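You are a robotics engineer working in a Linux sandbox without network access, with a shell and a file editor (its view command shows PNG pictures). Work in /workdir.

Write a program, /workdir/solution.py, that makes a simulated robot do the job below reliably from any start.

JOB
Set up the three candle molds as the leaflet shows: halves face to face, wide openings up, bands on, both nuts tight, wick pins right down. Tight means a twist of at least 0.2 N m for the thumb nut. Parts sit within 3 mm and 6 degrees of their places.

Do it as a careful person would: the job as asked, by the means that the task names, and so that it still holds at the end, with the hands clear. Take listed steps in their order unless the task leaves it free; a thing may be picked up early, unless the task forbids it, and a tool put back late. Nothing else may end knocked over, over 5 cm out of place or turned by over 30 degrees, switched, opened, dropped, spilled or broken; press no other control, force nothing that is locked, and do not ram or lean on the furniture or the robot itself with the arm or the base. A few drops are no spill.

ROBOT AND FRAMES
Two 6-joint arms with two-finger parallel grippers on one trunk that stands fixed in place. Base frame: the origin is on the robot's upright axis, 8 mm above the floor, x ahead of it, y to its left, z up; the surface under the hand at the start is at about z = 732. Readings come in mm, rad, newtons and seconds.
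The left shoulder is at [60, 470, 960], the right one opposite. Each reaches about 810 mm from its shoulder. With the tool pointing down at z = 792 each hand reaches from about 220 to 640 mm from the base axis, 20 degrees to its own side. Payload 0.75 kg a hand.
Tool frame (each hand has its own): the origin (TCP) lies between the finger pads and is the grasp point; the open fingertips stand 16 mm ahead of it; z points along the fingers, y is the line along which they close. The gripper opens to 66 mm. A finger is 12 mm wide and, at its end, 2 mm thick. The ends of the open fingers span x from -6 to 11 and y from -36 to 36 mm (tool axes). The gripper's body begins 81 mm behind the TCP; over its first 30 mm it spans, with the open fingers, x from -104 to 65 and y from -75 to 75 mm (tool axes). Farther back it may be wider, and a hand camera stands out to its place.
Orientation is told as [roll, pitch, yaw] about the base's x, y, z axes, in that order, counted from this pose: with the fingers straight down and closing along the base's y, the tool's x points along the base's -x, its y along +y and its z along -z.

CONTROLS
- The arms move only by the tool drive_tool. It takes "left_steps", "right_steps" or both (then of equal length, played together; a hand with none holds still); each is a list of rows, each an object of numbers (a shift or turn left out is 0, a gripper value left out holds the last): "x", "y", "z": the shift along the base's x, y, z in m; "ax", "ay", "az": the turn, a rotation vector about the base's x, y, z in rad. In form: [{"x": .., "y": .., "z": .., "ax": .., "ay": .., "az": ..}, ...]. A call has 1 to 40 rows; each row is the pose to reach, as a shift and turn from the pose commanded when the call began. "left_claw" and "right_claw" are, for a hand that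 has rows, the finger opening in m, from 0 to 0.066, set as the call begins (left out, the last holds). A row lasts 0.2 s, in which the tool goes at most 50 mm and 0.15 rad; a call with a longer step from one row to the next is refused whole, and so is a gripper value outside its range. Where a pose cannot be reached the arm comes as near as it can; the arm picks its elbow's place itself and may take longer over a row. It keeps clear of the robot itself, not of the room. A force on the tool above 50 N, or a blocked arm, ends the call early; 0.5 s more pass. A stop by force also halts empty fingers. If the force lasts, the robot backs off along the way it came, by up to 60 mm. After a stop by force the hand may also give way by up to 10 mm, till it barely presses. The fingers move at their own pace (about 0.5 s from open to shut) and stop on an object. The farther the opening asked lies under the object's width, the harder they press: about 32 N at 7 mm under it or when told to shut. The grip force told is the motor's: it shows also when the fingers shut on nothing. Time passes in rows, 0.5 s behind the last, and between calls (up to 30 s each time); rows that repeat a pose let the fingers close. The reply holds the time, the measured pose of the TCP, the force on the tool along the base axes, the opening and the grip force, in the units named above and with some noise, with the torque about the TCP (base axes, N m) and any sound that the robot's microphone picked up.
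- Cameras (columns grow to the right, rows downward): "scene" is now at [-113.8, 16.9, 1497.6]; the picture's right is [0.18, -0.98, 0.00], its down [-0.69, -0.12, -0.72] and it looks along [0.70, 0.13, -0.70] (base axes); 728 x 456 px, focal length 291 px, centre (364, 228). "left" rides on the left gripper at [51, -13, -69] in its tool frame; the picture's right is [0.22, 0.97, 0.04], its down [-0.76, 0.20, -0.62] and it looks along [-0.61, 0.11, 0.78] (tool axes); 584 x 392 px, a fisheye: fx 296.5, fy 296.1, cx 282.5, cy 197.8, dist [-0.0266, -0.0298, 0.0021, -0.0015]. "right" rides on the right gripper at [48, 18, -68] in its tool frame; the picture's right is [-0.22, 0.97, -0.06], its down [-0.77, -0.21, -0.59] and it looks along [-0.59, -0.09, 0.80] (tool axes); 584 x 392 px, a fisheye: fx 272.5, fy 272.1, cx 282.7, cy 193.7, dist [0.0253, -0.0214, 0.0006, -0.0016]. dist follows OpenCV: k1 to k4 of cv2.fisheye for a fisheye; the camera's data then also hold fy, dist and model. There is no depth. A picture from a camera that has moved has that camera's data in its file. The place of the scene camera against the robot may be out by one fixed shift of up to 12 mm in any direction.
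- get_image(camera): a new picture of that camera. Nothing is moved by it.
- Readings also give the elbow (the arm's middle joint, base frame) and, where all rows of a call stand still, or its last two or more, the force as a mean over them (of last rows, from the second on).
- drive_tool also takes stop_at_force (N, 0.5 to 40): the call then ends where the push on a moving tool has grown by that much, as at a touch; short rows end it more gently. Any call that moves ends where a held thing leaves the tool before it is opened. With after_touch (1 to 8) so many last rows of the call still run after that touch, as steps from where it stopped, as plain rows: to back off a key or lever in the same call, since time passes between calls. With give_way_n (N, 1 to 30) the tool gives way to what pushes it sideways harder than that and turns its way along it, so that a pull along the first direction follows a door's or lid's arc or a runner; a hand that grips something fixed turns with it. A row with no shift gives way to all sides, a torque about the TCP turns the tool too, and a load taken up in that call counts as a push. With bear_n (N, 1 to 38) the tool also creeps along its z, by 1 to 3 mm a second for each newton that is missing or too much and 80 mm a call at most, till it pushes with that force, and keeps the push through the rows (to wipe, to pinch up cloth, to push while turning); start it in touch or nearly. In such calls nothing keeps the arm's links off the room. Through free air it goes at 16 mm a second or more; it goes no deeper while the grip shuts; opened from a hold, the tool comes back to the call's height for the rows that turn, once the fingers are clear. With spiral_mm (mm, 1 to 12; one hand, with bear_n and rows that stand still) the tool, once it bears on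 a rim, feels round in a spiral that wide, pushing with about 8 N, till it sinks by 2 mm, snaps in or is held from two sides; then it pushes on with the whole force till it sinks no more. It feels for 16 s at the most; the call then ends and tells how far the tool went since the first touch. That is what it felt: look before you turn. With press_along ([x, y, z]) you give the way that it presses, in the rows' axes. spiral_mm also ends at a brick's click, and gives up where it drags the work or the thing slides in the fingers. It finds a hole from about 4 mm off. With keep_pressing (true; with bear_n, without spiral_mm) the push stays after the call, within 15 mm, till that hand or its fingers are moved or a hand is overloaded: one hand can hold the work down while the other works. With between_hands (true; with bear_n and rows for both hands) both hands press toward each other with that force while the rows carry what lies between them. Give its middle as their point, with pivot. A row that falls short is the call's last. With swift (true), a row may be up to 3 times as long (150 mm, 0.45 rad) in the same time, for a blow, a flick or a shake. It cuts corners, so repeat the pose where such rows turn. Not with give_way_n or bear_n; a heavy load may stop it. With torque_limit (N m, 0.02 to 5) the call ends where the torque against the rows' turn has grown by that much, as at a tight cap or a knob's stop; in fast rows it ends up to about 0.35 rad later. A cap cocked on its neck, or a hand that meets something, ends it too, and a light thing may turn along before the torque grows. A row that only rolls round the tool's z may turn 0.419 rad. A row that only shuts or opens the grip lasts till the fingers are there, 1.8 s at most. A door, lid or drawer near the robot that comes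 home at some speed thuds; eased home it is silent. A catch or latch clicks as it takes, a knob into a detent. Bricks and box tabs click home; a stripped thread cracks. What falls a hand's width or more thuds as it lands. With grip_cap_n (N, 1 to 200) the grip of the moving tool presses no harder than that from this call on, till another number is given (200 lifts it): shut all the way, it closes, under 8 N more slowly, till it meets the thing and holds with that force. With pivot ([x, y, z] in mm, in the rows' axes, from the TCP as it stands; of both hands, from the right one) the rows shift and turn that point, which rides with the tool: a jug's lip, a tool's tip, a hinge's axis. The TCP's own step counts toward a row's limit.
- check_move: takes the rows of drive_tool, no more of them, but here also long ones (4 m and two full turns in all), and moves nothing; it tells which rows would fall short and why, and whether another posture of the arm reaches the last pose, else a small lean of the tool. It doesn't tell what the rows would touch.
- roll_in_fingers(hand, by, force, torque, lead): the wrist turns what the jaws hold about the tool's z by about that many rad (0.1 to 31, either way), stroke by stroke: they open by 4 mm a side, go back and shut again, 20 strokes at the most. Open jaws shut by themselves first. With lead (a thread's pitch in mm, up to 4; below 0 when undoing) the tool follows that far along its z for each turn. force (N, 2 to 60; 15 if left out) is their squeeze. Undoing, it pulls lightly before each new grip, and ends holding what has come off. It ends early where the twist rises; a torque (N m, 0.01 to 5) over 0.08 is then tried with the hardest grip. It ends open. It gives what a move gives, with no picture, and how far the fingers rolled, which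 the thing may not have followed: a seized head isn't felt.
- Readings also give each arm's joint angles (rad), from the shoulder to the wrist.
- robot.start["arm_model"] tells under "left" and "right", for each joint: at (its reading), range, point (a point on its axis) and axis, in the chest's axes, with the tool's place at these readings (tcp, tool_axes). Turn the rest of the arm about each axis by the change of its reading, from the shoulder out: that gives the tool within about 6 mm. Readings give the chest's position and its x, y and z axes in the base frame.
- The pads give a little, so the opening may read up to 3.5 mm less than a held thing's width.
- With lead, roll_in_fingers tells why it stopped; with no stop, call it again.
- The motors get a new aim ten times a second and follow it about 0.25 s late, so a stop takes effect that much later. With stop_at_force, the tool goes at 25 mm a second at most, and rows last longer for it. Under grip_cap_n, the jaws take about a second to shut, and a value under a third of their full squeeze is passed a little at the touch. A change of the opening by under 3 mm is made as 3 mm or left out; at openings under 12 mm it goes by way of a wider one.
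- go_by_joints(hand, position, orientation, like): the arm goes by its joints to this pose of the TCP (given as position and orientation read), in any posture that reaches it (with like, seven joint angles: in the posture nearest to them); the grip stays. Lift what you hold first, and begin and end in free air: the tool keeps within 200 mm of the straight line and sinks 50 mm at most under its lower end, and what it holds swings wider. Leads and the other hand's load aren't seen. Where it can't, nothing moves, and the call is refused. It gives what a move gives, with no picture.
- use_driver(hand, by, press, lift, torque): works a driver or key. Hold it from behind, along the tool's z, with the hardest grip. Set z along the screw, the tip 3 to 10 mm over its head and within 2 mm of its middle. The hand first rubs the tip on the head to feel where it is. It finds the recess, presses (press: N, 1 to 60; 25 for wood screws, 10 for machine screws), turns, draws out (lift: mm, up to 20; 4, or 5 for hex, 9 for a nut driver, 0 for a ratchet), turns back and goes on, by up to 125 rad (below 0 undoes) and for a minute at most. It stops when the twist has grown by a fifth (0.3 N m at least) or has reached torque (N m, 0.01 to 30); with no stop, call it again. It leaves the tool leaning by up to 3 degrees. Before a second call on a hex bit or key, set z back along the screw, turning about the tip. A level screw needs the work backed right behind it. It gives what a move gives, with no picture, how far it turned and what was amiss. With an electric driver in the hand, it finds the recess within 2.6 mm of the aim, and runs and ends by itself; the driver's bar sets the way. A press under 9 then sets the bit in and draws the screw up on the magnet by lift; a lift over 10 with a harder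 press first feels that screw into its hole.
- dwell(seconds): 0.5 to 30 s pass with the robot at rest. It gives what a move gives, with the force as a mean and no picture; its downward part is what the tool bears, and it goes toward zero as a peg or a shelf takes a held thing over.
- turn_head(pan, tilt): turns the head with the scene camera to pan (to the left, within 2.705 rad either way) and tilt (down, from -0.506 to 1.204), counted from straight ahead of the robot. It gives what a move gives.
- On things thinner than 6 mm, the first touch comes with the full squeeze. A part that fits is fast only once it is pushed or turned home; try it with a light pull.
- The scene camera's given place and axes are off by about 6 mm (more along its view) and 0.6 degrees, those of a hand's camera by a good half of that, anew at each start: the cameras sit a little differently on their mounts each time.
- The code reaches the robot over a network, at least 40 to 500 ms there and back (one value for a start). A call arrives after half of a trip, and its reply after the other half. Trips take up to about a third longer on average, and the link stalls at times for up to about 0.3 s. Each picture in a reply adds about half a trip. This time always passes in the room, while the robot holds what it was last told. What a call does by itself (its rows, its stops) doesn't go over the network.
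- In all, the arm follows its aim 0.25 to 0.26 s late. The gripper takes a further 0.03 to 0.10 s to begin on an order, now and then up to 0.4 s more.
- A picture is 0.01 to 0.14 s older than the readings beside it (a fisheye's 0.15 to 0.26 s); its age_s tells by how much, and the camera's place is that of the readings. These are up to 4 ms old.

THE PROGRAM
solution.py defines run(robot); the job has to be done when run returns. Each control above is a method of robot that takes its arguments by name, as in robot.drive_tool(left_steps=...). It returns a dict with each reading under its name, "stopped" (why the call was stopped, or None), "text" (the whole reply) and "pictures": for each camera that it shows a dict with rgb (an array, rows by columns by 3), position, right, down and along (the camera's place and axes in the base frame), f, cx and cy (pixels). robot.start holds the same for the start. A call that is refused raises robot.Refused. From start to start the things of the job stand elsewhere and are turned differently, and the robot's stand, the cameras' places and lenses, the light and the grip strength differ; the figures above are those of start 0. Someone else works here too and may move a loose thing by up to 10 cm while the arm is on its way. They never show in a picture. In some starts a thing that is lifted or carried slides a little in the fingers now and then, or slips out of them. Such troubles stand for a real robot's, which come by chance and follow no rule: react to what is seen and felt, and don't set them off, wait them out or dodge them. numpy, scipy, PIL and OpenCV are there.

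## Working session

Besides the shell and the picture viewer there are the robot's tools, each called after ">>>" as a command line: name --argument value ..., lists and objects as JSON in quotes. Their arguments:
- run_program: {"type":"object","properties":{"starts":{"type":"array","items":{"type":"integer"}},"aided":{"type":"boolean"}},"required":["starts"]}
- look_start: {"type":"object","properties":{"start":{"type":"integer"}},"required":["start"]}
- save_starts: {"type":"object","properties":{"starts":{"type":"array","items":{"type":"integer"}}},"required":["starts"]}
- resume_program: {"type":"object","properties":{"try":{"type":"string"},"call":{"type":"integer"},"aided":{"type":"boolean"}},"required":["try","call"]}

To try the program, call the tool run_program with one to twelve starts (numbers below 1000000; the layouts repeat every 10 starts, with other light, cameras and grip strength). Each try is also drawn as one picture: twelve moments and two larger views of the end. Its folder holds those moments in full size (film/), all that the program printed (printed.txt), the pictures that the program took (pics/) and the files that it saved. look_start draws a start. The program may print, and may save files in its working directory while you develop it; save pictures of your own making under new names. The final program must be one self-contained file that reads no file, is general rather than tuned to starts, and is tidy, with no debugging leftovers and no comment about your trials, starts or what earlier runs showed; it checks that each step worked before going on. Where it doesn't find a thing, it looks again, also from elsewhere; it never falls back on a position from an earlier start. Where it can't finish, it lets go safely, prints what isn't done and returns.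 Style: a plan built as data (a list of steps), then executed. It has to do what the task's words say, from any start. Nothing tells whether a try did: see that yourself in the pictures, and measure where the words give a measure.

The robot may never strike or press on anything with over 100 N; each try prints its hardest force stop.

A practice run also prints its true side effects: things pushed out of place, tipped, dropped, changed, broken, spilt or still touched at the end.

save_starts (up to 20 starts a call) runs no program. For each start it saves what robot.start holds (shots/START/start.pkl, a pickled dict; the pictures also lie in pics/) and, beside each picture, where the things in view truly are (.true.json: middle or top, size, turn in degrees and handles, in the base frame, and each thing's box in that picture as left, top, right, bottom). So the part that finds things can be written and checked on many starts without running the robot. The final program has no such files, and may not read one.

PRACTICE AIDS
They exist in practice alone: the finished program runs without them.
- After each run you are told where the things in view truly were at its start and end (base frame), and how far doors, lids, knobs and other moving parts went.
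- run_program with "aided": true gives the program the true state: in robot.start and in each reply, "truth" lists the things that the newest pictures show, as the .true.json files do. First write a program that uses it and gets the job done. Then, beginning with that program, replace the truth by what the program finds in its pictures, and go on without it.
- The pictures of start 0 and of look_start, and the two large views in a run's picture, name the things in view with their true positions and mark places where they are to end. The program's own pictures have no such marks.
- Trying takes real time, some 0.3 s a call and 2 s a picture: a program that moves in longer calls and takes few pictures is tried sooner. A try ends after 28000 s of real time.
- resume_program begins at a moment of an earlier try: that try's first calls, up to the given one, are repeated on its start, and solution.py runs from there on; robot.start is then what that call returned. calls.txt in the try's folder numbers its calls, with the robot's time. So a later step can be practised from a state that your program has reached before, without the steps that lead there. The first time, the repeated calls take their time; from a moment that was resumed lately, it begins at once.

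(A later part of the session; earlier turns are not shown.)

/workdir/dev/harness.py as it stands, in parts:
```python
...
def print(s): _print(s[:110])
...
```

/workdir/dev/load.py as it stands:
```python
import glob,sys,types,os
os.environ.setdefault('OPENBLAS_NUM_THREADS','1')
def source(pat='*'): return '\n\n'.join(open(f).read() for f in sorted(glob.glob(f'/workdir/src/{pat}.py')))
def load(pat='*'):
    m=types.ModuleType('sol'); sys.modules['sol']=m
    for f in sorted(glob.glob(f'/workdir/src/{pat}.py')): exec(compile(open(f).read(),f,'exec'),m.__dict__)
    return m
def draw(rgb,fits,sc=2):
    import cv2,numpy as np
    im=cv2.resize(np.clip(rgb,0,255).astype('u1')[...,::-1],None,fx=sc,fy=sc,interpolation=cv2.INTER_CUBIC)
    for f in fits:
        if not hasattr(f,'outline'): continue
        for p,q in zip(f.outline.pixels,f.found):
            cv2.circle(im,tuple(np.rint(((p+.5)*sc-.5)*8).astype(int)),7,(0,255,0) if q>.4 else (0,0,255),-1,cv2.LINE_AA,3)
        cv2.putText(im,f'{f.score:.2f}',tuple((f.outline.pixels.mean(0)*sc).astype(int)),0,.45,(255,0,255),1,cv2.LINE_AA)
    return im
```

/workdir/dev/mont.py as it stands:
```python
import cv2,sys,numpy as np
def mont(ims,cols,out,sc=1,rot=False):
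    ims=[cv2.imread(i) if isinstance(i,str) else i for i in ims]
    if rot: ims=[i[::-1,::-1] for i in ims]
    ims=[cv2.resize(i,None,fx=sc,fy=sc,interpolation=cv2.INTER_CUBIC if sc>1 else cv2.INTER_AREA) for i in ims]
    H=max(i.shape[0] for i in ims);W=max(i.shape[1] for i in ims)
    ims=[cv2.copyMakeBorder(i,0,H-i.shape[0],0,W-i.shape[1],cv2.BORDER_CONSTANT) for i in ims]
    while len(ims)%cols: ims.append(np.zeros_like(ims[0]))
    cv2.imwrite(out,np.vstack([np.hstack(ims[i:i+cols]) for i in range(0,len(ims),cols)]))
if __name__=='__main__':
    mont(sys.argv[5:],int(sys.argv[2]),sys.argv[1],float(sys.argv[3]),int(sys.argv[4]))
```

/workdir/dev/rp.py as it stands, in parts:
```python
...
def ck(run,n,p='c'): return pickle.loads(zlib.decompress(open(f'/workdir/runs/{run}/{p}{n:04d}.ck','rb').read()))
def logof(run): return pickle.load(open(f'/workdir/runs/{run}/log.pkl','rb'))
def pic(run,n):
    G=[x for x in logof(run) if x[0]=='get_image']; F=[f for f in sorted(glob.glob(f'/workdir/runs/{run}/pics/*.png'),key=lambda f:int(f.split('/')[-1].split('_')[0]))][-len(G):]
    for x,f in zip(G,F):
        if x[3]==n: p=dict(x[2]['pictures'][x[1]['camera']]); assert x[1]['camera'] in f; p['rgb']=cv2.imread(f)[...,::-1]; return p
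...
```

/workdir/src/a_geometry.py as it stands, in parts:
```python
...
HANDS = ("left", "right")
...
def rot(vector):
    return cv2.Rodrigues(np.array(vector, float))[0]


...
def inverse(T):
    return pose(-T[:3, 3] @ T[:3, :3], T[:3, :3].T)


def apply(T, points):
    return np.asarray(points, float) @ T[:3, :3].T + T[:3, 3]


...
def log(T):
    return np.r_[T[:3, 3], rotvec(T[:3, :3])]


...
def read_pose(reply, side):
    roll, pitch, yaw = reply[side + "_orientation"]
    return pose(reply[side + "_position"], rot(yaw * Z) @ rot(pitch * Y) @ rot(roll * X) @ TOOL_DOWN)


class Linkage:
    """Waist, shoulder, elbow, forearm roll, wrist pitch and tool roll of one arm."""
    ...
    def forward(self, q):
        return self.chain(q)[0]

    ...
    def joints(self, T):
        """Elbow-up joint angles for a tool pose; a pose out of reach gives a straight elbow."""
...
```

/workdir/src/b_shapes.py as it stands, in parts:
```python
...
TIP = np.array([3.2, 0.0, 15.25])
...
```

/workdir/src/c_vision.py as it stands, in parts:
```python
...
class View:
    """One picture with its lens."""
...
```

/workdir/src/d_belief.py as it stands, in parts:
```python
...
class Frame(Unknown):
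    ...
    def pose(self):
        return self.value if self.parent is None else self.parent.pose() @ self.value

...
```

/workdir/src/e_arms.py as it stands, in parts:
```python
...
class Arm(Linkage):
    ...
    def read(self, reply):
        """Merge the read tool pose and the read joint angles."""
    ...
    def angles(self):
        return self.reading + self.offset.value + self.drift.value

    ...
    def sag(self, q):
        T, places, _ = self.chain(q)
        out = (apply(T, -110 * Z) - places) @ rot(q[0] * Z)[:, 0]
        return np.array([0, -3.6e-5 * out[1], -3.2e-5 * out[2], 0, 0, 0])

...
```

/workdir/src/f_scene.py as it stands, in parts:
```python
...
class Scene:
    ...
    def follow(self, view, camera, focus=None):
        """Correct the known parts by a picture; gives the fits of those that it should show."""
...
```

```bash
cd /workdir && cat src/c_vision.py; python3 dev/summ.py 021 25
```

```text
# --------------------------------------------------------------------------
# Pictures, and fitting a shape's outline to them
# --------------------------------------------------------------------------

# Per look: how much redness, yellowness and log brightness speak for it,
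# the least such level inside the part, and the step across an edge that counts in full.
CUES = np.array([
    (0, 0, 0, -9, 1), (-1, 0, 0, 0.12, 0.13), (1, 0.3, -0.15, 0.2, 0.08), (0, 1, -0.15, 0.24, 0.12),
    (1, 0, 0, 0.22, 0.15), (0, 0, 1, -9, 0.15), (0, 0, -1, -9, 0.2), (0, 0, 1, -9, 0.06), (0, 0, 0, -9, 1)], np.float32)
DIRECTIONS, WIDEST_SHIFT = 16, 100
KEEP_SCORE, NEW_SCORE = 0.55, 0.68


class View:
    """One picture with its lens."""

    def __init__(self, picture):
        self.rgb = cv2.GaussianBlur(np.asarray(picture["rgb"], np.float32), (0, 0), 0.6)
        self.focal = np.array([picture["f"], picture.get("fy", picture["f"])])
        self.centre = np.array([picture["cx"], picture["cy"]]) - 0.5
        self.lens = np.array(picture["dist"]) if picture.get("model") == "fisheye" else None
        u, _, v = np.linalg.svd(np.array([picture[k] for k in ("right", "down", "along")]).T)
        self.given = pose(picture["position"], u @ v)
        self.size = np.array(self.rgb.shape[1::-1])
        r, g, b = cv2.split(cv2.GaussianBlur(self.rgb, (0, 0), 0.6))
        self.tones = cv2.merge([(r - g) / (r + g + 12), (g - b) / (g + b + 12), np.log((r + g + b + 30) / 400)])
        soft = cv2.GaussianBlur(self.tones, (0, 0), 0.9)
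        self.slopes = [cv2.Sobel(soft, -1, dx, 1 - dx, scale=0.5) for dx in (1, 0)]
        self.responses = {}

    def project(self, points):
        """Pixels of points given in the camera frame."""
        flat, depth = points[..., :2], points[..., 2:]
        if self.lens is None:
            return flat / np.maximum(depth, 1e-3) * self.focal + self.centre
        radius = np.sqrt((flat * flat).sum(-1, keepdims=True)) + 1e-9
        theta = np.arctan2(radius, depth)
        t, k = np.minimum(theta, 1.2) ** 2, self.lens
        bent = theta * (1 + t * (k[0] + t * (k[1] + t * (k[2] + t * k[3]))))
        return flat * (bent / radius) * self.focal + self.centre

    def shows(self, points, margin=4):
        pixels = self.project(points)
        inside = ((pixels > margin) & (pixels < self.size - 1 - margin)).all(-1)
        return inside & (points[..., 2] > (0.52 + margin / 350) * norm(points, axis=-1))

    @staticmethod
    def sample(image, pixels):
        return cv2.remap(image, np.asarray(pixels, np.float32), None, cv2.INTER_LINEAR,
                         borderMode=cv2.BORDER_REPLICATE)

    def response(self, look, direction):
        """A padded map of how much each pixel looks like an edge of that look facing that way."""
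        if (look, direction) not in self.responses:
            nx, ny, _ = map(float, rot(direction * 2 * np.pi / DIRECTIONS * Z)[:, 0])
            steps = -nx * self.slopes[0] - ny * self.slopes[1]
            mix, (level, full) = CUES[look, :3], CUES[look, 3:]
            if mix.any():
                inside = np.roll(self.tones @ mix, (round(2.5 * ny), round(2.5 * nx)), (0, 1))
                strength = np.maximum(steps @ mix, 0) / full * ramp(inside, level - 0.1, level + 0.02)
            else:
                strength = np.maximum.reduce(cv2.split(np.abs(steps))) / 0.15
            self.responses[look, direction] = np.pad((255 * strength / (strength + 0.6)).astype("u1"), 2 * WIDEST_SHIFT)
        return self.responses[look, direction]


def hidden(points, solids, margin=0.0, short=0.0):
    """Which points lie behind one of the solids (all in the camera frame)."""
    result = np.zeros(len(points), bool)
    ends = 1 - short / norm(points, axis=1)
    for solid in solids:
        rate = solid.planes[:, :3] @ points.T + 1e-9
        cross = (margin - solid.planes[:, 3:]) / rate
        enter = np.where(rate < 0, cross, 0).max(0)
        leave = np.where(rate > 0, cross, 9).min(0)
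        result |= np.maximum(enter, 0) < np.minimum(leave, ends)
    return result


def in_the_way(solids, points):
    """Those of the solids that may hide one of the points (all in the camera frame)."""
    rays = unit(points)
    return [solid for solid in solids
            if solid.centre @ solid.centre - max(0, (rays @ solid.centre).max()) ** 2 < (solid.radius + 15) ** 2]


class Outline:
    """The edge points of a shape that show in a view when it lies at T in the camera frame."""

    def __init__(self, view, shape, T, screens=()):
        sight = unit(inverse(T)[:3, 3] - shape.points)
        side = unit(np.cross(shape.along, sight))
        curved = shape.radius != 0
        local = shape.points + side * shape.radius[:, None]
        first, second = (sight * shape.first).sum(1), (sight * shape.second).sum(1)
        points = apply(T, local)
        keep = np.flatnonzero(curved | (np.maximum(first, second) > 0.03))
        keep = keep[~hidden(points[keep], [solid.placed(T) for solid in shape.solids], -0.3)]
        facing = len(keep)
        keep = keep[view.shows(points[keep])]
        keep = keep[~hidden(points[keep], screens, 0.6, 3.0)]
        self.count, self.share = len(keep), len(keep) / max(facing, 1)
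        self.local, points, looks = local[keep], points[keep], shape.looks[keep]
        self.border = (curved | (np.minimum(first, second) < 0.03))[keep] | (looks == HOLLOW)
        self.looks = np.where(self.border, looks, PLAIN)
        self.pixels = view.project(points)
        slide = np.stack([view.project(points + 0.01 * axis) - self.pixels for axis in T[:3, :3].T], -1) / 0.01
        along = np.einsum("nij,nj->ni", slide, shape.along[keep])
        outward = np.where(curved[:, None], side * shape.radius[:, None],
                           np.where(((first > second) | (shape.looks == HOLLOW))[:, None], shape.second, shape.first))
        self.normals = unit(along[:, ::-1] * (1, -1))
        across = np.einsum("ni,nij->nj", self.normals, slide)
        flip = np.where((across * outward[keep]).sum(1) < 0, -1.0, 1.0)[:, None]
        self.normals, across = self.normals * flip, across * flip
        self.jacobian = np.c_[across, np.cross(self.local, across)]
        self.flow = np.concatenate([slide, np.cross(self.local[:, None], slide)], -1)
        self.length = np.minimum(norm(along, axis=1) * shape.length[keep], 10)
        self.weight = self.length * np.where(self.border & (looks != STEEL), 1, 0.35)

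    def scores(self, view, span):
        """How well the outline lies on edges when shifted by up to span pixels down and right."""
        directions = np.rint(heading(self.normals.T) * DIRECTIONS / (2 * np.pi)).astype(int) % DIRECTIONS
        corners = np.rint(self.pixels).astype(int) + 2 * WIDEST_SHIFT - span
        total = np.zeros((2 * span + 1, 2 * span + 1), np.uint16)
        picks = np.searchsorted(np.cumsum(self.weight), (np.arange(80) + 0.5) / 80 * self.weight.sum())
        for (col, row), look, direction in zip(corners[picks].tolist(), self.looks[picks], directions[picks]):
            total += view.response(look, direction)[row:row + len(total), col:col + len(total)]
        return total / (255.0 * len(picks))

    def edges(self, view, reach):
        """The likeliest edges across each point: their offsets (pixels) and their quality."""
        offsets = np.arange(-reach - 3, reach + 4)
        line = self.pixels[:, None] + offsets[:, None] * self.normals[:, None]
        beside = (self.normals[:, ::-1] * (1, -1) * np.minimum(self.length / 3, 2)[:, None])[:, None]
        rgb = sum(view.sample(view.rgb, line + k * beside) for k in (-1, 0, 1)) / 3
        slope = norm(rgb[:, 3:-1] - rgb[:, 1:-3], axis=2)
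        before, here, after = slope[:, :-2], slope[:, 1:-1], slope[:, 2:]
        mix, level, full = np.split(CUES[self.looks], (3, 4), axis=1)
        tone = np.einsum("nkc,nc->nk", view.sample(view.tones, line), mix)
        inner, outer = tone[:, 1:-5], tone[:, 5:-1]
        cue = ramp(inner, level - 0.1, level + 0.02) * (0.1 + 0.9 * ramp(inner - outer, 0, full))
        quality = ramp(here, 2.5, 12) * np.where(mix.any(1)[:, None], cue, 1) * ((here >= before) & (here > after))
        best = np.argsort(-quality * (1 + here / (here + 40)), axis=1)[:, :4]
        exact = offsets[3:-3] + 0.5 * (after - before) / np.maximum(2 * here - before - after, 1e-6)
        return np.take_along_axis(np.clip(exact, -99, 99), best, 1), np.take_along_axis(quality, best, 1)


class Fit:
    """A shape's pose in the camera frame, refined from a guess by pulling its outline onto edges.

    score is the share of the outline that lies on fitting edges, extent the outline's length in pixels,
    share how much of it is in plain sight, and information the inverse covariance from the picture alone.
    """

    def __init__(self, view, shape, prior, cov, screens, start=None, reach=6):
        self.T = prior if start is None else start
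        self.score = self.extent = self.share = self.surprise = 0.0
        stiffness = block_diag(np.linalg.inv(cov), 1 / 0.25 ** 2)
        for width, blurs in ((reach + 3, np.geomspace(reach / 1.6, 1.2, 6)), (4, (1.5, 1.2, 1)), (3, (0.9, 0.8, 0.8))):
            outline = Outline(view, shape, self.T, screens)
            if outline.count < 8:
                return
            offsets, quality = outline.edges(view, width)
            J = np.c_[outline.jacobian, outline.border]
            strayed = np.r_[log(inverse(prior) @ self.T), 0]
            step = np.zeros(7)
            for blur in blurs:
                pull = quality * np.exp(-0.5 * ((offsets - (J @ step)[:, None]) / blur) ** 2)
                sharp = pull ** 2 + 1e-12
                target = (sharp * offsets).sum(1) / sharp.sum(1)
                found = pull.max(1)
                weight = outline.weight * found / (found + 0.25) / 2.0
                normal, right = (J.T * weight) @ J, (J.T * weight) @ target
                step = np.linalg.solve(normal + stiffness, right - stiffness @ strayed)
            self.T = self.T @ exp(step)
        right = right - normal @ step - stiffness[6] * step[6]
        through = normal[:6, 6] / (normal[6, 6] + stiffness[6, 6])
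        self.information = normal[:6, :6] - np.outer(through, normal[6, :6])
        self.gradient = right[:6] - through * right[6]
        self.extent, self.share = outline.weight.sum(), outline.share
        self.score = outline.weight @ np.minimum(1.3 * found, 1) / self.extent
        strayed = log(inverse(prior) @ self.T)
        self.surprise = strayed @ stiffness[:6, :6] @ strayed
        self.outline, self.found = outline, found  # DEV

    def merit(self):
        return self.score - 0.004 * self.surprise

    def good(self):
        return self.merit() > KEEP_SCORE and self.surprise < 30


def peaks(scores, least):
    """The shifts (right, down) at which a square map of scores has peaks, best first, with their scores."""
    rows, cols = np.nonzero((scores == ndimage.maximum_filter(scores, 5)) & (scores > least))
    return [(np.array([cols[i], rows[i]]) - len(scores) // 2, scores[rows[i], cols[i]])
            for i in np.argsort(-scores[rows, cols])]


def match(view, shape, prior, cov, screens):
    """The best fit within what the covariance allows, trying shifts across the picture first."""
    screens = in_the_way(screens, apply(prior, shape.points))
    outline = Outline(view, shape, prior, screens)
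    if outline.count < 8:
        return Fit(view, shape, prior, cov, screens)
    flow = outline.flow.mean(0)
    wander = flow @ cov @ flow.T + 0.25 * np.eye(2)
    gain = cov @ flow.T @ np.linalg.inv(wander)
    left = np.einsum("ni,ij,nj->n", outline.jacobian, cov - gain @ flow @ cov, outline.jacobian)
    reach = int(np.clip(2 + 1.5 * np.sqrt(left.mean()), 3, 12))
    span = int(min(3.5 * np.sqrt(wander.diagonal().max()), WIDEST_SHIFT))
    starts = [prior]
    if span > 3:
        shifts = np.stack(np.meshgrid(*[np.arange(-span, span + 1)] * 2), -1)
        scores = outline.scores(view, span) - 0.004 * (shifts @ np.linalg.inv(wander) * shifts).sum(-1)
        starts = [prior @ exp(gain @ shift) for shift, _ in peaks(scores, scores.max() - 0.1)[:4]]
    return max((Fit(view, shape, prior, cov, screens, start, reach) for start in starts), key=Fit.merit)


def search(view, camera, shape, rests, spots, screens):
    """Poses, likeliest first, in which a shape may rest over the spots; rests are its poses over the origin."""
    to_camera, guesses = inverse(camera), []
    telling = shape.points[shape.looks == shape.look].mean(0)
    mix, level = CUES[shape.look, :3], CUES[shape.look, 3]
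    coloured = ndimage.maximum_filter(view.tones @ mix > level, 21 if shape.look == BROWN else 5)
    cell = 36 if view.lens is None else 56
    for rest in rests:
        points = apply(to_camera, spots + apply(rest, telling))
        seen = np.flatnonzero(view.shows(points))
        pixels = np.rint(view.project(points[seen])).astype(int)
        likely = coloured[pixels[:, 1], pixels[:, 0]]
        cells = pixels[likely] // cell @ (1, 100)
        for number in np.unique(cells):
            T = shifted(rest, spots[seen[likely][cells == number]].mean(0))
            near = in_the_way(screens, apply(to_camera @ T, shape.corners))
            outline = Outline(view, shape, to_camera @ T, near)
            if outline.share < 0.5:
                continue
            flow = (outline.flow.mean(0)[:, :3] @ T[:3, :3].T)[:, :2]
            for shift, score in peaks(outline.scores(view, round(0.6 * cell)), 0.25)[:3]:
                guesses.append((score, shifted(T, np.r_[np.linalg.solve(flow, shift), 0])))
    return [T for _, T in sorted(guesses, key=lambda guess: -guess[0])]


def find_mount(shots, given):
    """A hand camera's pose in the tool frame, from (view, opening) pairs that show the fingers."""
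    prior = inverse(given)
    shots = [(view, fingers_shape(opening)) for view, opening in shots]
    shifts = np.array(list(itertools.product(np.arange(-11, 11.1, 0.5), repeat=3)))
    scores = -0.02 * (shifts ** 2).sum(1)
    for view, shape in shots:
        outline = Outline(view, shape, prior)
        directions = np.rint(heading(outline.normals.T) * DIRECTIONS / (2 * np.pi)).astype(int) % DIRECTIONS
        for point, direction in zip(outline.local[::3], directions[::3]):
            col, row = np.rint(view.project(apply(prior, point + shifts))).astype(int).T + 2 * WIDEST_SHIFT
            scores += view.response(BLACK, direction)[row, col] / 255
    T = prior @ pose(shifts[scores.argmax()])
    stiffness = np.linalg.inv(adjoint(given) @ spread(4, 0.25) @ adjoint(given).T)
    for reach in (6, 4, 3, 3):
        normal, right = stiffness.copy(), -stiffness @ log(inverse(prior) @ T)
        for view, shape in shots:
            outline = Outline(view, shape, T)
            offsets, quality = outline.edges(view, reach)
            weights = quality ** 2 / (1 + (3 * offsets / reach) ** 2)
            offset = np.take_along_axis(offsets, weights.argmax(1)[:, None], 1)[:, 0]
            weighted = outline.jacobian.T * weights.max(1) * outline.border / (reach / 2) ** 2
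            normal += weighted @ outline.jacobian
            right += weighted @ offset
        T = T @ exp(np.linalg.solve(normal, right))
    return inverse(T)
021_start21 467 1292s ===== returned cpu 154 | 0 1R 1 2L 2L 2L 2L2 3L 4L 5L 6L3 7LL 7L 7 7 7
     59 156s TEXT stopped in row 3 (right hand): the arm was blocked; the commanded pose is now the measured one
     62 162s SETBACK a move ended early: stopped in row 3 (right hand): the arm was blocked; the commanded pose is now the measured one
     113 310s SETBACK the half has slipped out
     133 374s SETBACK the fingers missed the half
     145 421s SETBACK the half isn't where it was
     334 850s TEXT heard: thud | stopped in row 6 (left hand): the held thing left the tool; the commanded pose is now the measured one
     334 850s SETBACK a move ended early: stopped in row 6 (left hand): the held thing left the tool; the commanded pose is now the measured one
     334 850s SETBACK the half has slipped out
     371 957s TEXT stopped in row 18 (left hand): the held thing left the tool; the commanded pose is now the measured one
     371 957s SETBACK a move ended early: stopped in row 18 (left hand): the held thing left the tool; the commanded pose is now the measured one
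     371 957s SETBACK the half has slipped out
     412 1084s turns half 0.99 by 100 next 0.96
     415 1099s SETBACK the half can't be reached
     439 1186s turns half 0.98 by 0 next 0.96
     441 1195s SETBACK the half can't be reached
     465 1283s turns half 0.98 by 0 next 0.96
     467 1292s SETBACK the half can't be reached
021_start22 468 1451s ===== returned cpu 118 | 0 1LL 2L 2L 3L 4L 5LL 6L 6L 7L 7 7 7 7 7 7
     102 274s TEXT heard: thud | stopped in row 17 (left hand): the held thing left the tool; the commanded pose is now the measured one
     102 274s SETBACK a move ended early: stopped in row 17 (left hand): the held thing left the tool; the commanded pose is now the measured one
     102 274s SETBACK the half has slipped out
     246 656s TEXT left hand short: row 15 (row 15: the arm would meet the robot's body; short by 7.0 mm and 0.017 rad)
     246 656s SETBACK a move ended early: out of reach
     317 849s SETBACK the half can't be reached
     339 934s turns half 0.96 by 0 next 0.93
     342 950s SETBACK the half can't be reached
     364 1035s turns half 0.95 by 0 next 0.92
     367 1050s SETBACK the half can't be reached
     389 1136s turns half 0.96 by 0 next 0.94
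     392 1150s SETBACK the half can't be reached
     415 1236s turns half 0.96 by 0 next 0.92
     418 1251s SETBACK the half can't be reached
     440 1336s turns half 0.96 by 0 next 0.93
     443 1351s SETBACK the half can't be reached
     465 1436s turns half 0.96 by 0 next 0.93
     468 1451s SETBACK the half can't be reached
021_start24 45 107s ===== returned cpu 34 | 0
     25 72s TEXT left hand short: row 5 (row 5: the arm would meet the robot's body; short by 20.0 mm and 0.087 rad)
     25 72s SETBACK a move ended early: out of reach
     28 78s TEXT left hand short: row 9 (row 9: the arm would meet the robot's body; short by 7.0 mm and 0.105 rad)
     28 78s SETBACK a move ended early: out of reach
     31 82s TEXT left hand short: row 2 (row 2: the arm would meet the robot's body; short by 5.0 mm and 0.07 rad)
     31 82s SETBACK a move ended early: out of reach
     34 86s TEXT left hand short: row 2 (row 2: the arm would meet the robot's body; short by 6.0 mm and 0.087 rad)
     34 86s SETBACK a move ended early: out of reach
     37 90s TEXT left hand short: row 2 (row 2: the arm would meet the robot's body; short by 5.0 mm and 0.087 rad)
     37 90s SETBACK a move ended early: out of reach
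     40 94s TEXT left hand short: row 2 (row 2: the arm would meet the robot's body; short by 5.0 mm and 0.087 rad)
     40 94s SETBACK a move ended early: out of reach
     43 98s TEXT left hand short: row 2 (row 2: the arm would meet the robot's body; short by 5.0 mm and 0.07 rad)
     43 98s SETBACK a move ended early: out of reach
021_start26 448 1256s ===== returned cpu 126 | 0 1L 1 1 2L 3L2 4R 5L2 6L3 7 7 7 7 7 7 7
     58 150s TEXT stopped in row 3 (right hand): the arm was blocked; the commanded pose is now the measured one
     61 156s SETBACK a move ended early: stopped in row 3 (right hand): the arm was blocked; the commanded pose is now the measured one
     87 217s TEXT stopped in row 4 (right hand): the arm was blocked; the commanded pose is now the measured one
     90 224s SETBACK a move ended early: stopped in row 4 (right hand): the arm was blocked; the commanded pose is now the measured one
     191 467s sits half [3.2 -0.0 -1.3 3.2 -0.3 -1.6] [-0.0 0.3 -0.4]
     301 718s sits half [-0.9 -2.3 -0.6 -0.9 -2.5 -0.5] [1.2 -0.1 -0.2]
     305 731s SETBACK the half can't be reached
     328 818s SETBACK the half can't be reached
     351 905s SETBACK the half can't be reached
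     375 993s SETBACK the half can't be reached
     399 1080s SETBACK the half can't be reached
     423 1167s SETBACK the half can't be reached
     447 1254s SETBACK the half can't be reached
```

```bash
cd /workdir && sed -n 1,60p runs/021_start24/trace.txt | grep -v found | cut -c1-420
```

```text
0 0s ===== 0 find the parts cpu 0
7 8s leaflet [628.0 353.9 636.4 474.0]
9 34s   look left base:0.98/1
12 44s   look right base:0.99/0
14 51s   look left base:0.99/0
16 55s   look right base:0.93/0
18 59s   look left base:0.92/0
20 63s   look right base:0.91/0
22 67s   look left
24 70s   look right
25 72s TEXT left hand out of reach, approached as far as the arm can: row 5 (row 5: the arm would meet the robot's body; short by 20.0 mm and 0.087 rad)
25 72s SETBACK a move ended early: out of reach
28 78s TEXT left hand out of reach, approached as far as the arm can: row 9 (row 9: the arm would meet the robot's body; short by 7.0 mm and 0.105 rad)
28 78s SETBACK a move ended early: out of reach
31 82s TEXT left hand out of reach, approached as far as the arm can: row 2 (row 2: the arm would meet the robot's body; short by 5.0 mm and 0.07 rad)
31 82s SETBACK a move ended early: out of reach
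34 86s TEXT left hand out of reach, approached as far as the arm can: row 2 (row 2: the arm would meet the robot's body; short by 6.0 mm and 0.087 rad)
34 86s SETBACK a move ended early: out of reach
37 90s TEXT left hand out of reach, approached as far as the arm can: row 2 (row 2: the arm would meet the robot's body; short by 5.0 mm and 0.087 rad)
37 90s SETBACK a move ended early: out of reach
40 94s TEXT left hand out of reach, approached as far as the arm can: row 2 (row 2: the arm would meet the robot's body; short by 5.0 mm and 0.087 rad)
40 94s SETBACK a move ended early: out of reach
43 98s TEXT left hand out of reach, approached as far as the arm can: row 2 (row 2: the arm would meet the robot's body; short by 5.0 mm and 0.07 rad)
43 98s SETBACK a move ended early: out of reach
45 107s ===== returned cpu 34
```

```bash
cd /workdir && cat > /tmp/a.py <<'E'
import sys; sys.path.insert(0,'/workdir/dev')
from rp import *
import re,glob
st=logof('021_start24')[0][2]
print(st['arm_model']['left'])
# all the body shortfalls over all runs
for d in sorted(glob.glob('/workdir/runs/*/log.pkl')):
    try: L=pickle.load(open(d,'rb'))
    except Exception as e: continue
    if len(L[0])<4 or 'arm_model' not in L[0][2]: continue
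    K={s:Linkage(L[0][2],s) for s in HANDS}
    prev=None
    for name,k,r,n in L:
        if "would meet" in r['text']:
            for side,row,what in re.findall(r'(left|right) hand out of reach[^(]*\(row (\d+): ([^)]*)\)',r['text']):
                T0=read_pose(prev,side); s=k[side+'_steps'][int(row)-1]
                T=pose(T0[:3,3]+1000*np.array([s['x'],s['y'],s['z']]),rot([s['ax'],s['ay'],s['az']])@T0[:3,:3])
                q=K[side].joints(T)
                print(d.split('/')[3],n,side,row,what[:70],'\n    T',T[:3,3],'z',T[:3,2],'q',q,'meas',np.delete(r[side+'_joint angles'],2))
        if 'left_position' in r: prev=r
E
python3 /tmp/a.py
```

```text
{'at': [0.69935, 0.09215, 0.0, 1.59593, 0.00227, 1.46957, 0.69604], 'range': [[-3.05433, 3.05433], [-1.81514, 1.22173], [0.0, 0.0], [0.03491, 3.10669], [-3.05433, 3.05433], [-1.8326, 2.19911], [-3.05433, 3.05433]], 'point': [[60.0, 470.0, -48.1], [60.0, 470.0, 0.0], [60.0, 470.0, 0.0], [126.5, 414.0, 293.2], [278.5, 286.2, 269.8], [354.5, 222.3, 258.1], [353.1, 223.2, 153.4]], 'axis': [[0.0, 0.0, -1.0], [0.6437, 0.7653, 0.0], [0.0, 0.0, 0.0], [0.6437, 0.7653, 0.0], [-0.76, 0.6393, 0.117], [0.6435, 0.7654, -0.0022], [0.0137, -0.0087, 0.9999]], 'slides': [False, False, False, False, False, False, False], 'tcp': [351.9, 224.0, 58.4], 'tool_axes': [[-0.9999, 0.0021, 0.0129], [0.0023, 1.0, 0.0086], [-0.0129, 0.0087, -0.9999]]}
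019_start0 430 left 7 the arm would meet the robot's body; short by 9.0 mm and 0.035 rad 
    T [216.06 361.82 964.95] z [ 0.53 -0.55 -0.64] q [ 0.04 -1.13  2.86 -0.8   0.92 -1.84] meas [-0.08 -1.11  2.85  0.82  0.91  1.81]
019_start0 530 left 13 the arm would meet the robot's body; short by 16.0 mm and 0.017 rad 
    T [261.11  53.19 764.83] z [ 0.43  0.42 -0.8 ] q [-1.34  0.9   1.3   0.55  1.36 -2.32] meas [ 1.26  0.81  1.3  -0.57  1.35  2.26]
021_start22 246 left 15 the arm would meet the robot's body; short by 7.0 mm and 0.017 rad 
    T [296.35 487.23 866.51] z [ 0.59 -0.1  -0.8 ] q [ 0.31 -0.41  2.87 -1.26  0.29 -2.18] meas [-0.3  -0.46  2.84  1.05  0.32  2.38]
021_start24 25 left 5 the arm would meet the robot's body; short by 20.0 mm and 0.087 rad 
    T [212.61 461.35 962.22] z [ 0.65 -0.31 -0.7 ] q [ 1.16 -1.09  2.83 -0.81  1.48 -1.19] meas [-1.12 -1.05  2.81  0.8   1.36  1.15]
021_start24 28 left 9 the arm would meet the robot's body; short by 7.0 mm and 0.105 rad 
    T [180.32 497.22 922.87] z [ 0.28 -0.21 -0.94] q [ 0.82 -0.88  2.74 -0.37  1.26 -0.79] meas [-0.85 -0.9   2.76  0.43  1.28  0.85]
021_start24 31 left 2 the arm would meet the robot's body; short by 5.0 mm and 0.07 rad 
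    T [179.18 495.65 922.04] z [ 0.27 -0.22 -0.94] q [ 0.81 -0.86  2.74 -0.37  1.26 -0.8 ] meas [-0.83 -0.88  2.75  0.4   1.27  0.83]
021_start24 34 left 2 the arm would meet the robot's body; short by 6.0 mm and 0.087 rad 
    T [178.68 500.12 920.88] z [ 0.25 -0.21 -0.95] q [ 0.8  -0.85  2.74 -0.35  1.25 -0.77] meas [-0.84 -0.87  2.74  0.39  1.26  0.81]
021_start24 37 left 2 the arm would meet the robot's body; short by 5.0 mm and 0.087 rad 
    T [178.64 502.51 921.19] z [ 0.24 -0.2  -0.95] q [ 0.8  -0.84  2.73 -0.34  1.25 -0.76] meas [-0.81 -0.85  2.73  0.37  1.25  0.81]
021_start24 40 left 2 the arm would meet the robot's body; short by 5.0 mm and 0.087 rad 
    T [179.49 504.63 921.41] z [ 0.23 -0.19 -0.96] q [ 0.77 -0.83  2.72 -0.32  1.24 -0.76] meas [-0.81 -0.84  2.72  0.36  1.25  0.79]
021_start24 43 left 2 the arm would meet the robot's body; short by 5.0 mm and 0.07 rad 
    T [180.13 507.98 920.92] z [ 0.21 -0.19 -0.96] q [ 0.77 -0.8   2.71 -0.3   1.23 -0.74] meas [-0.8  -0.81  2.71  0.34  1.24  0.77]
```

```bash
cd /workdir && ls runs/021_start24 runs/021_start24/film | head -60; ls runs/*.png 2>/dev/null | tail
```

```text
runs/021_start24:
c0000.ck
calls.txt
film
film.png
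l0009.ck
l0012.ck
l0014.ck
l0016.ck
l0018.ck
l0020.ck
l0022.ck
l0024.ck
log.pkl
o0004.jpg
o0007.jpg
o0009.jpg
o0012.jpg
o0014.jpg
o0016.jpg
o0018.jpg
o0020.jpg
o0022.jpg
o0024.jpg
pics
printed.txt
solution.py
trace.txt

runs/021_start24/film:
00_0s.png
01_5s.png
02_29s.png
03_34s.png
04_40s.png
05_59s.png
06_67s.png
07_78s.png
08_83s.png
09_89s.png
10_103s.png
11_107s.png
```

View /workdir/runs/021_start24/film/08_83s.png

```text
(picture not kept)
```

```bash
cd /workdir && grep -v -e found -e 'route merit' runs/021_start21/trace.txt | awk '$1>=28 && $1<=175' | cut -c1-230
```

```text
31 93s   look right *nut:0.90/1
31 93s   turns nut 0.90 by 0 next 0
33 101s pick nut [353.3 -143.5 736.2] right rating 1.00 lean 0.00 width 28.03 camera above
35 106s   look right pin:0.37/0 pin:0.45/0 *nut:0.81/0 pin:0.50/0
38 111s   width 26.90 of 28.03
40 113s   look right *nut:0.91/2
40 113s put down nut [360.0 -296.0 729.3]
42 120s   look right half:0.28/0 half:0.54/20 *nut:0.89/1
44 124s   rests at 0.27
46 129s   stud grip left 0.93 [0.5 -0.0 -0.9]
46 129s   stud grip right 0.17 [0.6 0.3 -0.7]
49 141s   look left *base:0.99/0
50 141s   look right *base:0.93/2
57 154s   carry [-6.3 0.6 -36.0] [-6.2 0.7 -41.2]
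58 155s   carry [-3.4 1.0 -33.2] [-4.5 0.9 -41.5]
59 156s TEXT stopped in row 3 (right hand): the arm was blocked; the commanded pose is now the measured one
62 162s SETBACK a move ended early: stopped in row 3 (right hand): the arm was blocked; the commanded pose is now the measured one
67 174s   look left *base:0.96/2
70 191s   look right *base:0.97/0
70 191s ===== 1 bring the base within reach cpu 33
70 191s scale 100.09 table 729.10 plate3[475 130] bridge2[740 776] base3[619 102] half3[417 347] half3[600 502] half3[436 438] pin3[ 601 -153] pin3[ 605 -214] nut3[ 402 -108] nut3[ 362 -293] half3[718 479] half3[692 345] pin3[ 612
72 199s   stud grip left 0.93 [0.5 -0.0 -0.9]
72 199s   stud grip right 0.29 [0.6 0.3 -0.7]
75 211s   look left *base:0.99/0
76 211s   look right *base:0.94/1
86 226s   carry [-7.7 -0.4 -19.9] [-4.8 0.0 -20.7]
87 228s   carry [-0.4 -1.5 -2.4] [-0.4 -1.2 -2.3]
88 230s   carry [-0.7 1.1 1.5] [0.2 1.2 0.1]
89 233s   carry [1.2 0.9 0.5] [0.8 0.7 0.6]
90 236s   carry [2.6 -0.3 -0.1] [1.6 -0.3 -0.4]
91 239s   carry [-1.2 0.5 -2.0] [1.3 0.3 -2.0]
92 241s   carry [2.8 1.3 1.1] [4.7 1.5 -2.0]
98 258s   look left *base:0.97/1
102 277s   look right *base:0.98/1
102 277s ===== 2 stand the left rear half in the base cpu 35
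104 284s   look left *half:0.96/0
104 284s   turns half 0.96 by 0 next 0.77
104 284s pick half [418.0 347.0 773.5] left rating 0.93 lean 32.00 width 42.06 camera below
106 294s   look left bridge:0.36/12 *half:0.79/1
112 308s   width 39.80 of 42.06
113 310s ===== holding cpu 39
113 310s SETBACK the half has slipped out
118 325s   look left *base:0.99/0
121 338s   look right *base:0.98/1
121 338s ===== 2 stand the left rear half in the base cpu 40
123 346s   look left bridge:0.37/7 *half:0.95/4
123 346s   turns half 0.95 by 0 next 0.69
123 346s pick half [439.1 439.2 774.4] left rating 0.93 lean 40.00 width 42.03 camera below
125 360s   look left bridge:0.48/21 *half:0.89/1
131 370s   width 0.00 of 42.03
133 374s SETBACK the fingers missed the half
138 389s   look left *base:0.96/0
141 403s   look right *base:0.99/0
141 403s ===== 2 stand the left rear half in the base cpu 50
143 410s   look left bridge:0.37/7 *half:0.18/4
143 410s   turns half 0.94 by 0 next 0.70
143 410s pick half [437.5 438.9 772.3] left rating 0.93 lean 40.00 width 42.04 camera below
145 421s   look left bridge:0.48/23 *half:0.12/4
145 421s SETBACK the half isn't where it was
150 437s   look left *base:0.97/0
153 450s   look right *base:0.98/0
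153 450s ===== 2 stand the left rear half in the base cpu 58
155 458s   look left *half:0.85/2
155 458s   turns half 0.85 by 0 next 0.67
155 458s pick half [693.2 344.1 773.9] left rating 0.94 lean 32.00 width 42.02 camera below
157 470s   look left *half:0.88/0
163 479s   width 41.30 of 42.02
164 481s ===== holding cpu 65
165 481s   look left *half:0.90/4
167 488s   look left base:0.89/0 *half:0.93/4
167 488s   doubt 0.68 [-0.9 -0.4] at [-2.3 -8.6 24.5 -2.4 -10.2 22.0]
170 504s   look right base:0.87/1 *half:0.89/0
170 504s   doubt 0.49 [-1.0 -0.1] at [-2.6 -8.4 23.7 -2.7 -10.3 21.2]
175 515s   settled [3.3 -4.9 18.7 3.3 -4.8 18.9] attempt 1
```

View /workdir/runs/021_start21/film.png

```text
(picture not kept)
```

```bash
cd /workdir && R=runs/021_start21; python3 dev/mont.py v/a.jpg 3 0.45 0 $R/o0104.jpg $R/o0106.jpg $R/o0123.jpg $R/o0125.jpg $R/o0143.jpg $R/o0145.jpg; grep -e found -e lost $R/trace.txt | cut -c1-100; cat $R/printed.txt | cut -c1-600 | tail -12
```

```text
6 9s   found plate [504.4 140.6 756.0] 0.90 upright
6 9s   found bridge [765.1 787.3 757.9] 0.73 upright
6 9s   found base [660.2 107.5 813.0] 0.97 upright
9 31s   found half [422.2 350.5 774.6] 0.97 upright
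9 31s   found half [617.2 516.1 775.3] 0.92 upright
12 45s   found half [436.7 425.5 781.2] 0.85 upright
12 45s   found half [448.2 487.0 779.9] 0.70 upright
12 45s   found pin [615.5 -157.8 802.6] 0.89 upright
12 45s   found pin [616.0 -217.9 806.2] 0.89 upright
12 45s   found nut [406.4 -109.5 734.2] 1.00 upright
12 45s   found nut [356.0 -145.6 735.5] 1.00 upright
14 51s   found half [720.6 478.3 776.8] 0.91 upright
14 51s   found half [695.2 345.2 775.4] 0.87 upright
16 55s   found pin [620.6 -276.0 802.0] 0.92 upright
16 55s   found band [545.5 -227.5 746.4] 0.75 upright
16 55s   found band [501.7 -142.9 746.0] 0.73 upright
18 60s   found half [468.8 580.9 774.6] 0.86 upright
20 64s   found band [570.4 -332.2 740.2] 0.86 upright
123 346s   found half [400.7 411.4 742.4] 1.00 
191 542s   found bridge [521.6 389.7 763.4] 0.72 upright
356 922s   found half [249.9 652.8 743.7] 0.93 
410 1079s   found half [207.0 364.5 757.1] 0.72 
Setback in 'bring the base within reach': a move ended early: stopped in row 3 (right hand): the arm was block
Setback in 'stand the left rear half in the base': the half has slipped out
Setback in 'stand the left rear half in the base': the fingers missed the half
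Setback in 'stand the left rear half in the base': the half isn't where it was
Setback in 'stand the right front half against it': a move ended early: stopped in row 6 (left hand): the held
Setback in 'stand the right front half against it': the half has slipped out
Setback in 'stand the right front half against it': a move ended early: stopped in row 18 (left hand): the hel
Setback in 'stand the right front half against it': the half has slipped out
Setback in 'stand the right front half against it': the half can't be reached
Setback in 'stand the right front half against it': the half can't be reached
Setback in 'stand the right front half against it': the half can't be reached
Not done: stand the right front half against it; slide the left band on; slide the middle band on; slide the r
```

View /workdir/v/a.jpg

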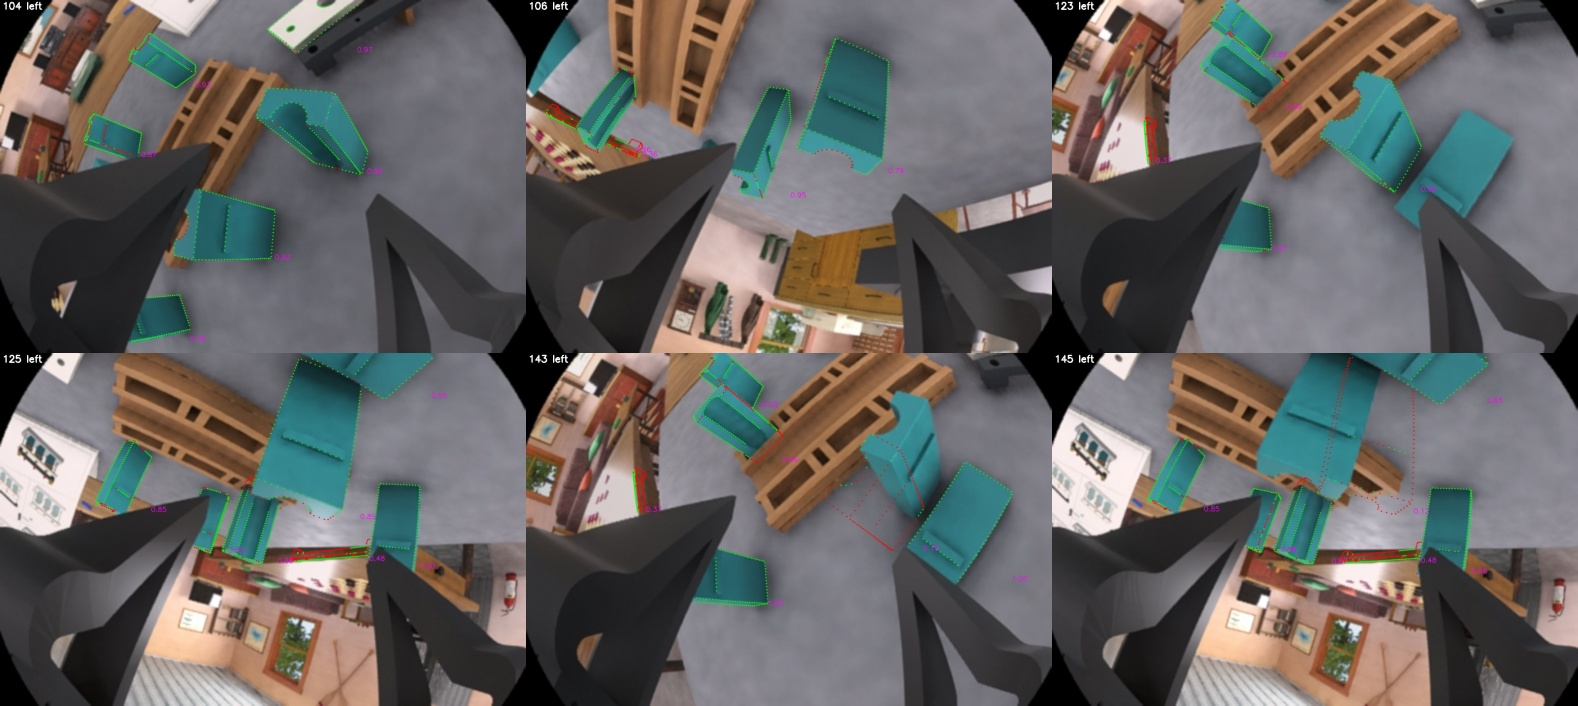

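```bash
cd /workdir && cat > /tmp/a.py <<'E'
import sys; sys.path.insert(0,'/workdir/dev')
from rp import *
run='021_start21'
for n0,n1 in ((106,113),(125,131),(157,164)):
    j=ck(run,n0,'l'); arm=j.arms[0]; part=j.focus
    j.follow(View(pic(run,n0)),arm.camera,part)
    print('trim',arm.trim*1000,'fric',arm.friction*1000,'way',arm.way)
    for name,k,r,n in logof(run):
        if n0<n<=n1 and 'left_position' in r:
            s=k['left_steps'][-1]; T0=arm.forward(arm.command)
            arm.command=arm.joints(pose(T0[:3,3]+1000*np.array([s['x'],s['y'],s['z']]),rot([s['ax'],s['ay'],s['az']])@T0[:3,:3]))
            q0=arm.reading; arm.read(r)
            print(n,len(k['left_steps']),k.get('left_claw'),'tip in part',apply(inverse(part.pose())@arm.pose(),TIP),'dq',(arm.reading-q0)*1000,'lag',(arm.command-arm.reading-arm.sag(arm.angles()))*1000,r['left_gripper_width'],r['left_ft_force'])
E
python3 /tmp/a.py
```

```text
trim [  9.95 -33.44 -11.9    9.82   1.16 -10.41] fric [0.72 7.04 8.24 1.2  5.08 2.41] way [-1.  1.  1.  1. -1. -1.]
107 4 0.05605966269635375 tip in part [ -8.3   16.37 105.05] dq [ 14.7   16.8   48.63   0.14 -48.98   2.86] lag [ 14.84 -22.46   2.58 -21.6   14.43  16.5 ] 55.8 [0.9, -1.1, 0.4]
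108 6 None tip in part [-7.58  8.94 92.14] dq [ 10.06   6.69  39.     6.94 -47.27   9.05] lag [ 27.27 -11.45  26.95 -27.87  -1.     8.18] 55.4 [2.5, -5.5, 20.1]
109 4 None tip in part [-5.72  7.87 91.19] dq [ 1.14 -3.18  8.39 -4.99 -4.65 14.16] lag [ 35.24  -0.2   31.71 -36.06  -2.41  -4.02] 55.4 [1.8, -4.5, 29.8]
110 4 None tip in part [-3.8   6.93 90.69] dq [ 1.07 -2.2   5.49 -6.01 -0.3   3.43] lag [ 39.74   8.73  34.14 -38.09  -4.11 -19.07] 55.8 [1.8, -6.6, 39.1]
111 4 None tip in part [-0.81  6.58 90.03] dq [ -0.26  -0.03   2.62 -10.05   4.54   1.69] lag [ 45.11  16.44  36.98 -33.44 -10.5  -27.2 ] 56.2 [0.0, -6.7, 42.1]
112 4 0.0 tip in part [ 0.67  6.31 89.98] dq [-1.4   0.44  0.77 -2.31  4.38  1.33] lag [ 46.51  15.98  36.19 -31.13 -14.88 -28.54] 39.8 [0.5, -6.4, 39.4]
113 5 None tip in part [  1.71  -9.23 102.14] dq [ 34.96 -20.48  -0.79 -18.99  60.01  -6.78] lag [ 16.75 -51.96  -5.73 -19.58  24.19  17.57] 0.0 [1.9, 0.1, -2.3]
trim [ 12.92 -39.43 -22.9  -19.72   6.67  -1.48] fric [3.08 8.84 8.86 1.2  6.84 1.2 ] way [-1.  1.  1.  1. -1. -1.]
126 3 0.05603211066930545 tip in part [ -6.24   3.99 105.55] dq [  35.45   67.65  -43.58  121.95  -10.7  -110.24] lag [  13.93  -48.48  -32.93 -221.43  -22.82  231.84] 56.2 [-2.3, 0.5, 0.9]
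127 6 None tip in part [ -9.25 -16.06  93.74] dq [ 47.44  76.03 -48.37 130.81 -20.57 -88.9 ] lag [   6.79  -42.69  -20.79 -210.2   -34.3   201.2 ] 55.8 [-1.9, 0.8, 4.8]
128 5 None tip in part [-10.6  -12.56  94.13] dq [-3.73 -8.86 10.4  13.74 -8.21 -2.12] lag [   0.4   -49.61   -7.   -237.09  -37.98  216.63] 55.8 [3.2, -0.7, 6.7]
129 5 None tip in part [-11.27 -11.85  93.14] dq [-1.98  2.92  3.07 18.3   1.44  5.22] lag [   0.59  -33.99   -9.54 -264.18  -44.63  220.22] 55.8 [1.7, 1.2, 14.6]
130 5 None tip in part [-14.96 -12.76  93.21] dq [ -5.09   4.2  -13.56 -30.1   -5.34  17.86] lag [   4.75  -35.63  -13.12 -242.87  -45.08  211.18] 55.8 [1.0, 1.5, 12.1]
131 4 0.0 tip in part [-13.42 -12.51  90.94] dq [  6.36   3.2   -0.7   -6.74  -8.59 -15.9 ] lag [  -1.61  -38.84  -12.45 -236.13  -36.49  227.07] 0.0 [-0.3, 1.4, 11.6]
trim [  1.38 -14.16 -30.39 -33.51  30.66  28.04] fric [1.59 7.69 3.21 1.2  6.4  1.2 ] way [-1.  1.  1. -1. -1.  1.]
158 4 0.056024170198216046 tip in part [ -3.67   5.28 109.25] dq [-12.49  70.97 -67.45  19.76  10.44 -27.03] lag [ -6.28  -3.7  -37.62  59.17  48.67 -75.77] 56.2 [-5.0, 0.5, 0.1]
159 6 None tip in part [-6.82 -6.7  88.29] dq [-17.31  66.59 -57.02   5.09 -10.75 -15.08] lag [ -6.96   6.47 -53.98  72.14  57.6  -87.47] 56.2 [-4.2, 0.0, 1.2]
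160 3 None tip in part [-4.95 -6.6  86.51] dq [  0.01  12.59 -24.67  22.89  19.08 -19.03] lag [ -8.81   1.24 -41.02  62.4   46.81 -81.35] 56.2 [-5.1, 0.8, -0.5]
161 3 None tip in part [-1.52 -8.42 87.38] dq [ -0.31  -0.41   1.77   3.06 -21.17  -2.01] lag [ -9.73 -15.88 -31.25  68.12  50.59 -88.  ] 56.2 [3.8, -1.2, 0.9]
162 3 None tip in part [-5.24 -5.93 84.35] dq [ -2.95   0.7    1.94  10.73  15.85 -10.96] lag [ -7.88 -17.1  -30.97  66.17  54.89 -85.75] 56.2 [3.8, 0.0, -0.5]
163 4 0.0 tip in part [-5.21 -5.71 84.31] dq [ 0.23 -0.24  0.35  0.31  0.57  0.25] lag [ -8.11 -16.87 -31.33  65.86  54.32 -86.  ] 41.3 [0.5, 0.0, -0.2]
164 6 None tip in part [ -6.17  -0.28 110.53] dq [ -1.32 -45.46 -15.79  57.32  72.98 -74.68] lag [ -6.6  -28.24 -55.35  50.95  61.09 -69.46] 41.3 [0.4, 0.6, -3.2]
```

```bash
cd /workdir && grep -v -e 'route merit' runs/021_start21/trace.txt | awk '($1>=318 && $1<=336) || ($1>=356 && $1<=372)' | cut -c1-200; echo; grep -v -e 'route merit' runs/021_start22/trace.txt | awk '($1>=70 && $1<=103) || ($1>=296 && $1<=318)' | cut -c1-200; grep -i -e slip -e slid runs/021_start2*/printed.txt | grep -v Setback | cut -c1-300
```

```text
319 818s   rests at 0.10
323 826s   look left *half:0.92/1
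323 826s   turns half 0.92 by 0 next 0.73
323 826s pick half [352.9 606.3 773.1] left rating 0.64 lean 32.00 width 42.01 camera below
325 837s   look left *half:0.92/2
331 846s   width 42.10 of 42.01
332 848s ===== holding cpu 109
333 848s   look left *half:0.87/9
334 850s TEXT heard: thud | stopped in row 6 (left hand): the held thing left the tool; the commanded pose is now the measured one
334 850s SETBACK a move ended early: stopped in row 6 (left hand): the held thing left the tool; the commanded pose is now the measured one
334 850s SETBACK the half has slipped out
356 922s   found half [249.9 652.8 743.7] 0.93 
358 928s   look left *half:0.94/1
358 928s   turns half 0.93 by 0 next 0.87
360 934s   direct 0 stopover 0.55 leaves [0.63, 0.63, 0.55]
360 934s pick half [252.7 655.0 740.3] left rating 0.90 lean 35.00 width 42.03 camera above
362 942s   look left *half:0.83/1
368 951s   width 41.30 of 42.03
370 953s   look left *half:0.94/0
370 953s put down half [312.0 320.0 729.1]
371 957s TEXT stopped in row 18 (left hand): the held thing left the tool; the commanded pose is now the measured one
371 957s SETBACK a move ended early: stopped in row 18 (left hand): the held thing left the tool; the commanded pose is now the measured one
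371 957s SETBACK the half has slipped out

77 200s   carry [-4.0 -0.5 -17.8] [-4.7 -0.2 -19.5]
78 201s   carry [-0.1 0.7 -5.5] [-1.1 1.0 -4.3]
79 203s   carry [-0.2 -0.1 0.7] [0.6 -0.2 0.8]
80 206s   carry [1.8 0.4 2.8] [1.0 0.0 1.1]
81 209s   carry [0.3 0.5 1.5] [0.4 0.0 1.5]
82 211s   carry [0.2 -0.0 1.7] [0.2 -0.4 -0.1]
83 213s   carry [0.7 0.0 0.8] [0.3 -0.0 2.3]
89 230s   look left *base:0.96/0
92 245s   look right *base:0.97/2
92 245s ===== 2 stand the left rear half in the base cpu 36
94 252s   look left *half:0.97/2
94 252s   turns half 0.97 by 0 next 0.77
94 252s pick half [329.6 489.2 784.1] left rating 0.96 lean 32.00 width 42.90 camera below
96 262s   look left base:0.79/4 *half:0.92/1
99 267s   width 42.10 of 42.90
100 269s ===== holding cpu 40
101 269s   look left *half:0.88/0
102 274s TEXT heard: thud | stopped in row 17 (left hand): the held thing left the tool; the commanded pose is now the measured one
102 274s SETBACK a move ended early: stopped in row 17 (left hand): the held thing left the tool; the commanded pose is now the measured one
102 274s SETBACK the half has slipped out
297 807s   direct 0 stopover 0 leaves [0.64, 0.64, 0.61]
299 812s   look left *plate:0.98/2 base:0.85/1
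299 812s   turns plate 0.98 by 0 next 0
301 817s pick plate [454.8 26.8 765.2] left rating 0.95 lean 10.00 width 53.09 camera above
303 822s   look left *plate:0.99/2 base:0.84/1
306 828s   width 52.40 of 53.09
308 830s   look left *plate:0.98/0
308 830s put down plate [424.0 480.0 739.4]
310 836s   look left *plate:0.98/5
313 842s   rests at 0.06
317 849s   direct 0 stopover 0 leaves [0.61, 0.61, 0.63]
317 849s SETBACK the half can't be reached
runs/021_start21/printed.txt:Not done: stand the right front half against it; slide the left band on; slide the middle band on; slide the r
runs/021_start22/printed.txt:Not done: stand the right front half against it; slide the left band on; slide the middle band on; slide the r
runs/021_start26/printed.txt:Not done: stand the right front half against it; slide the left band on; slide the middle band on; slide the r
```

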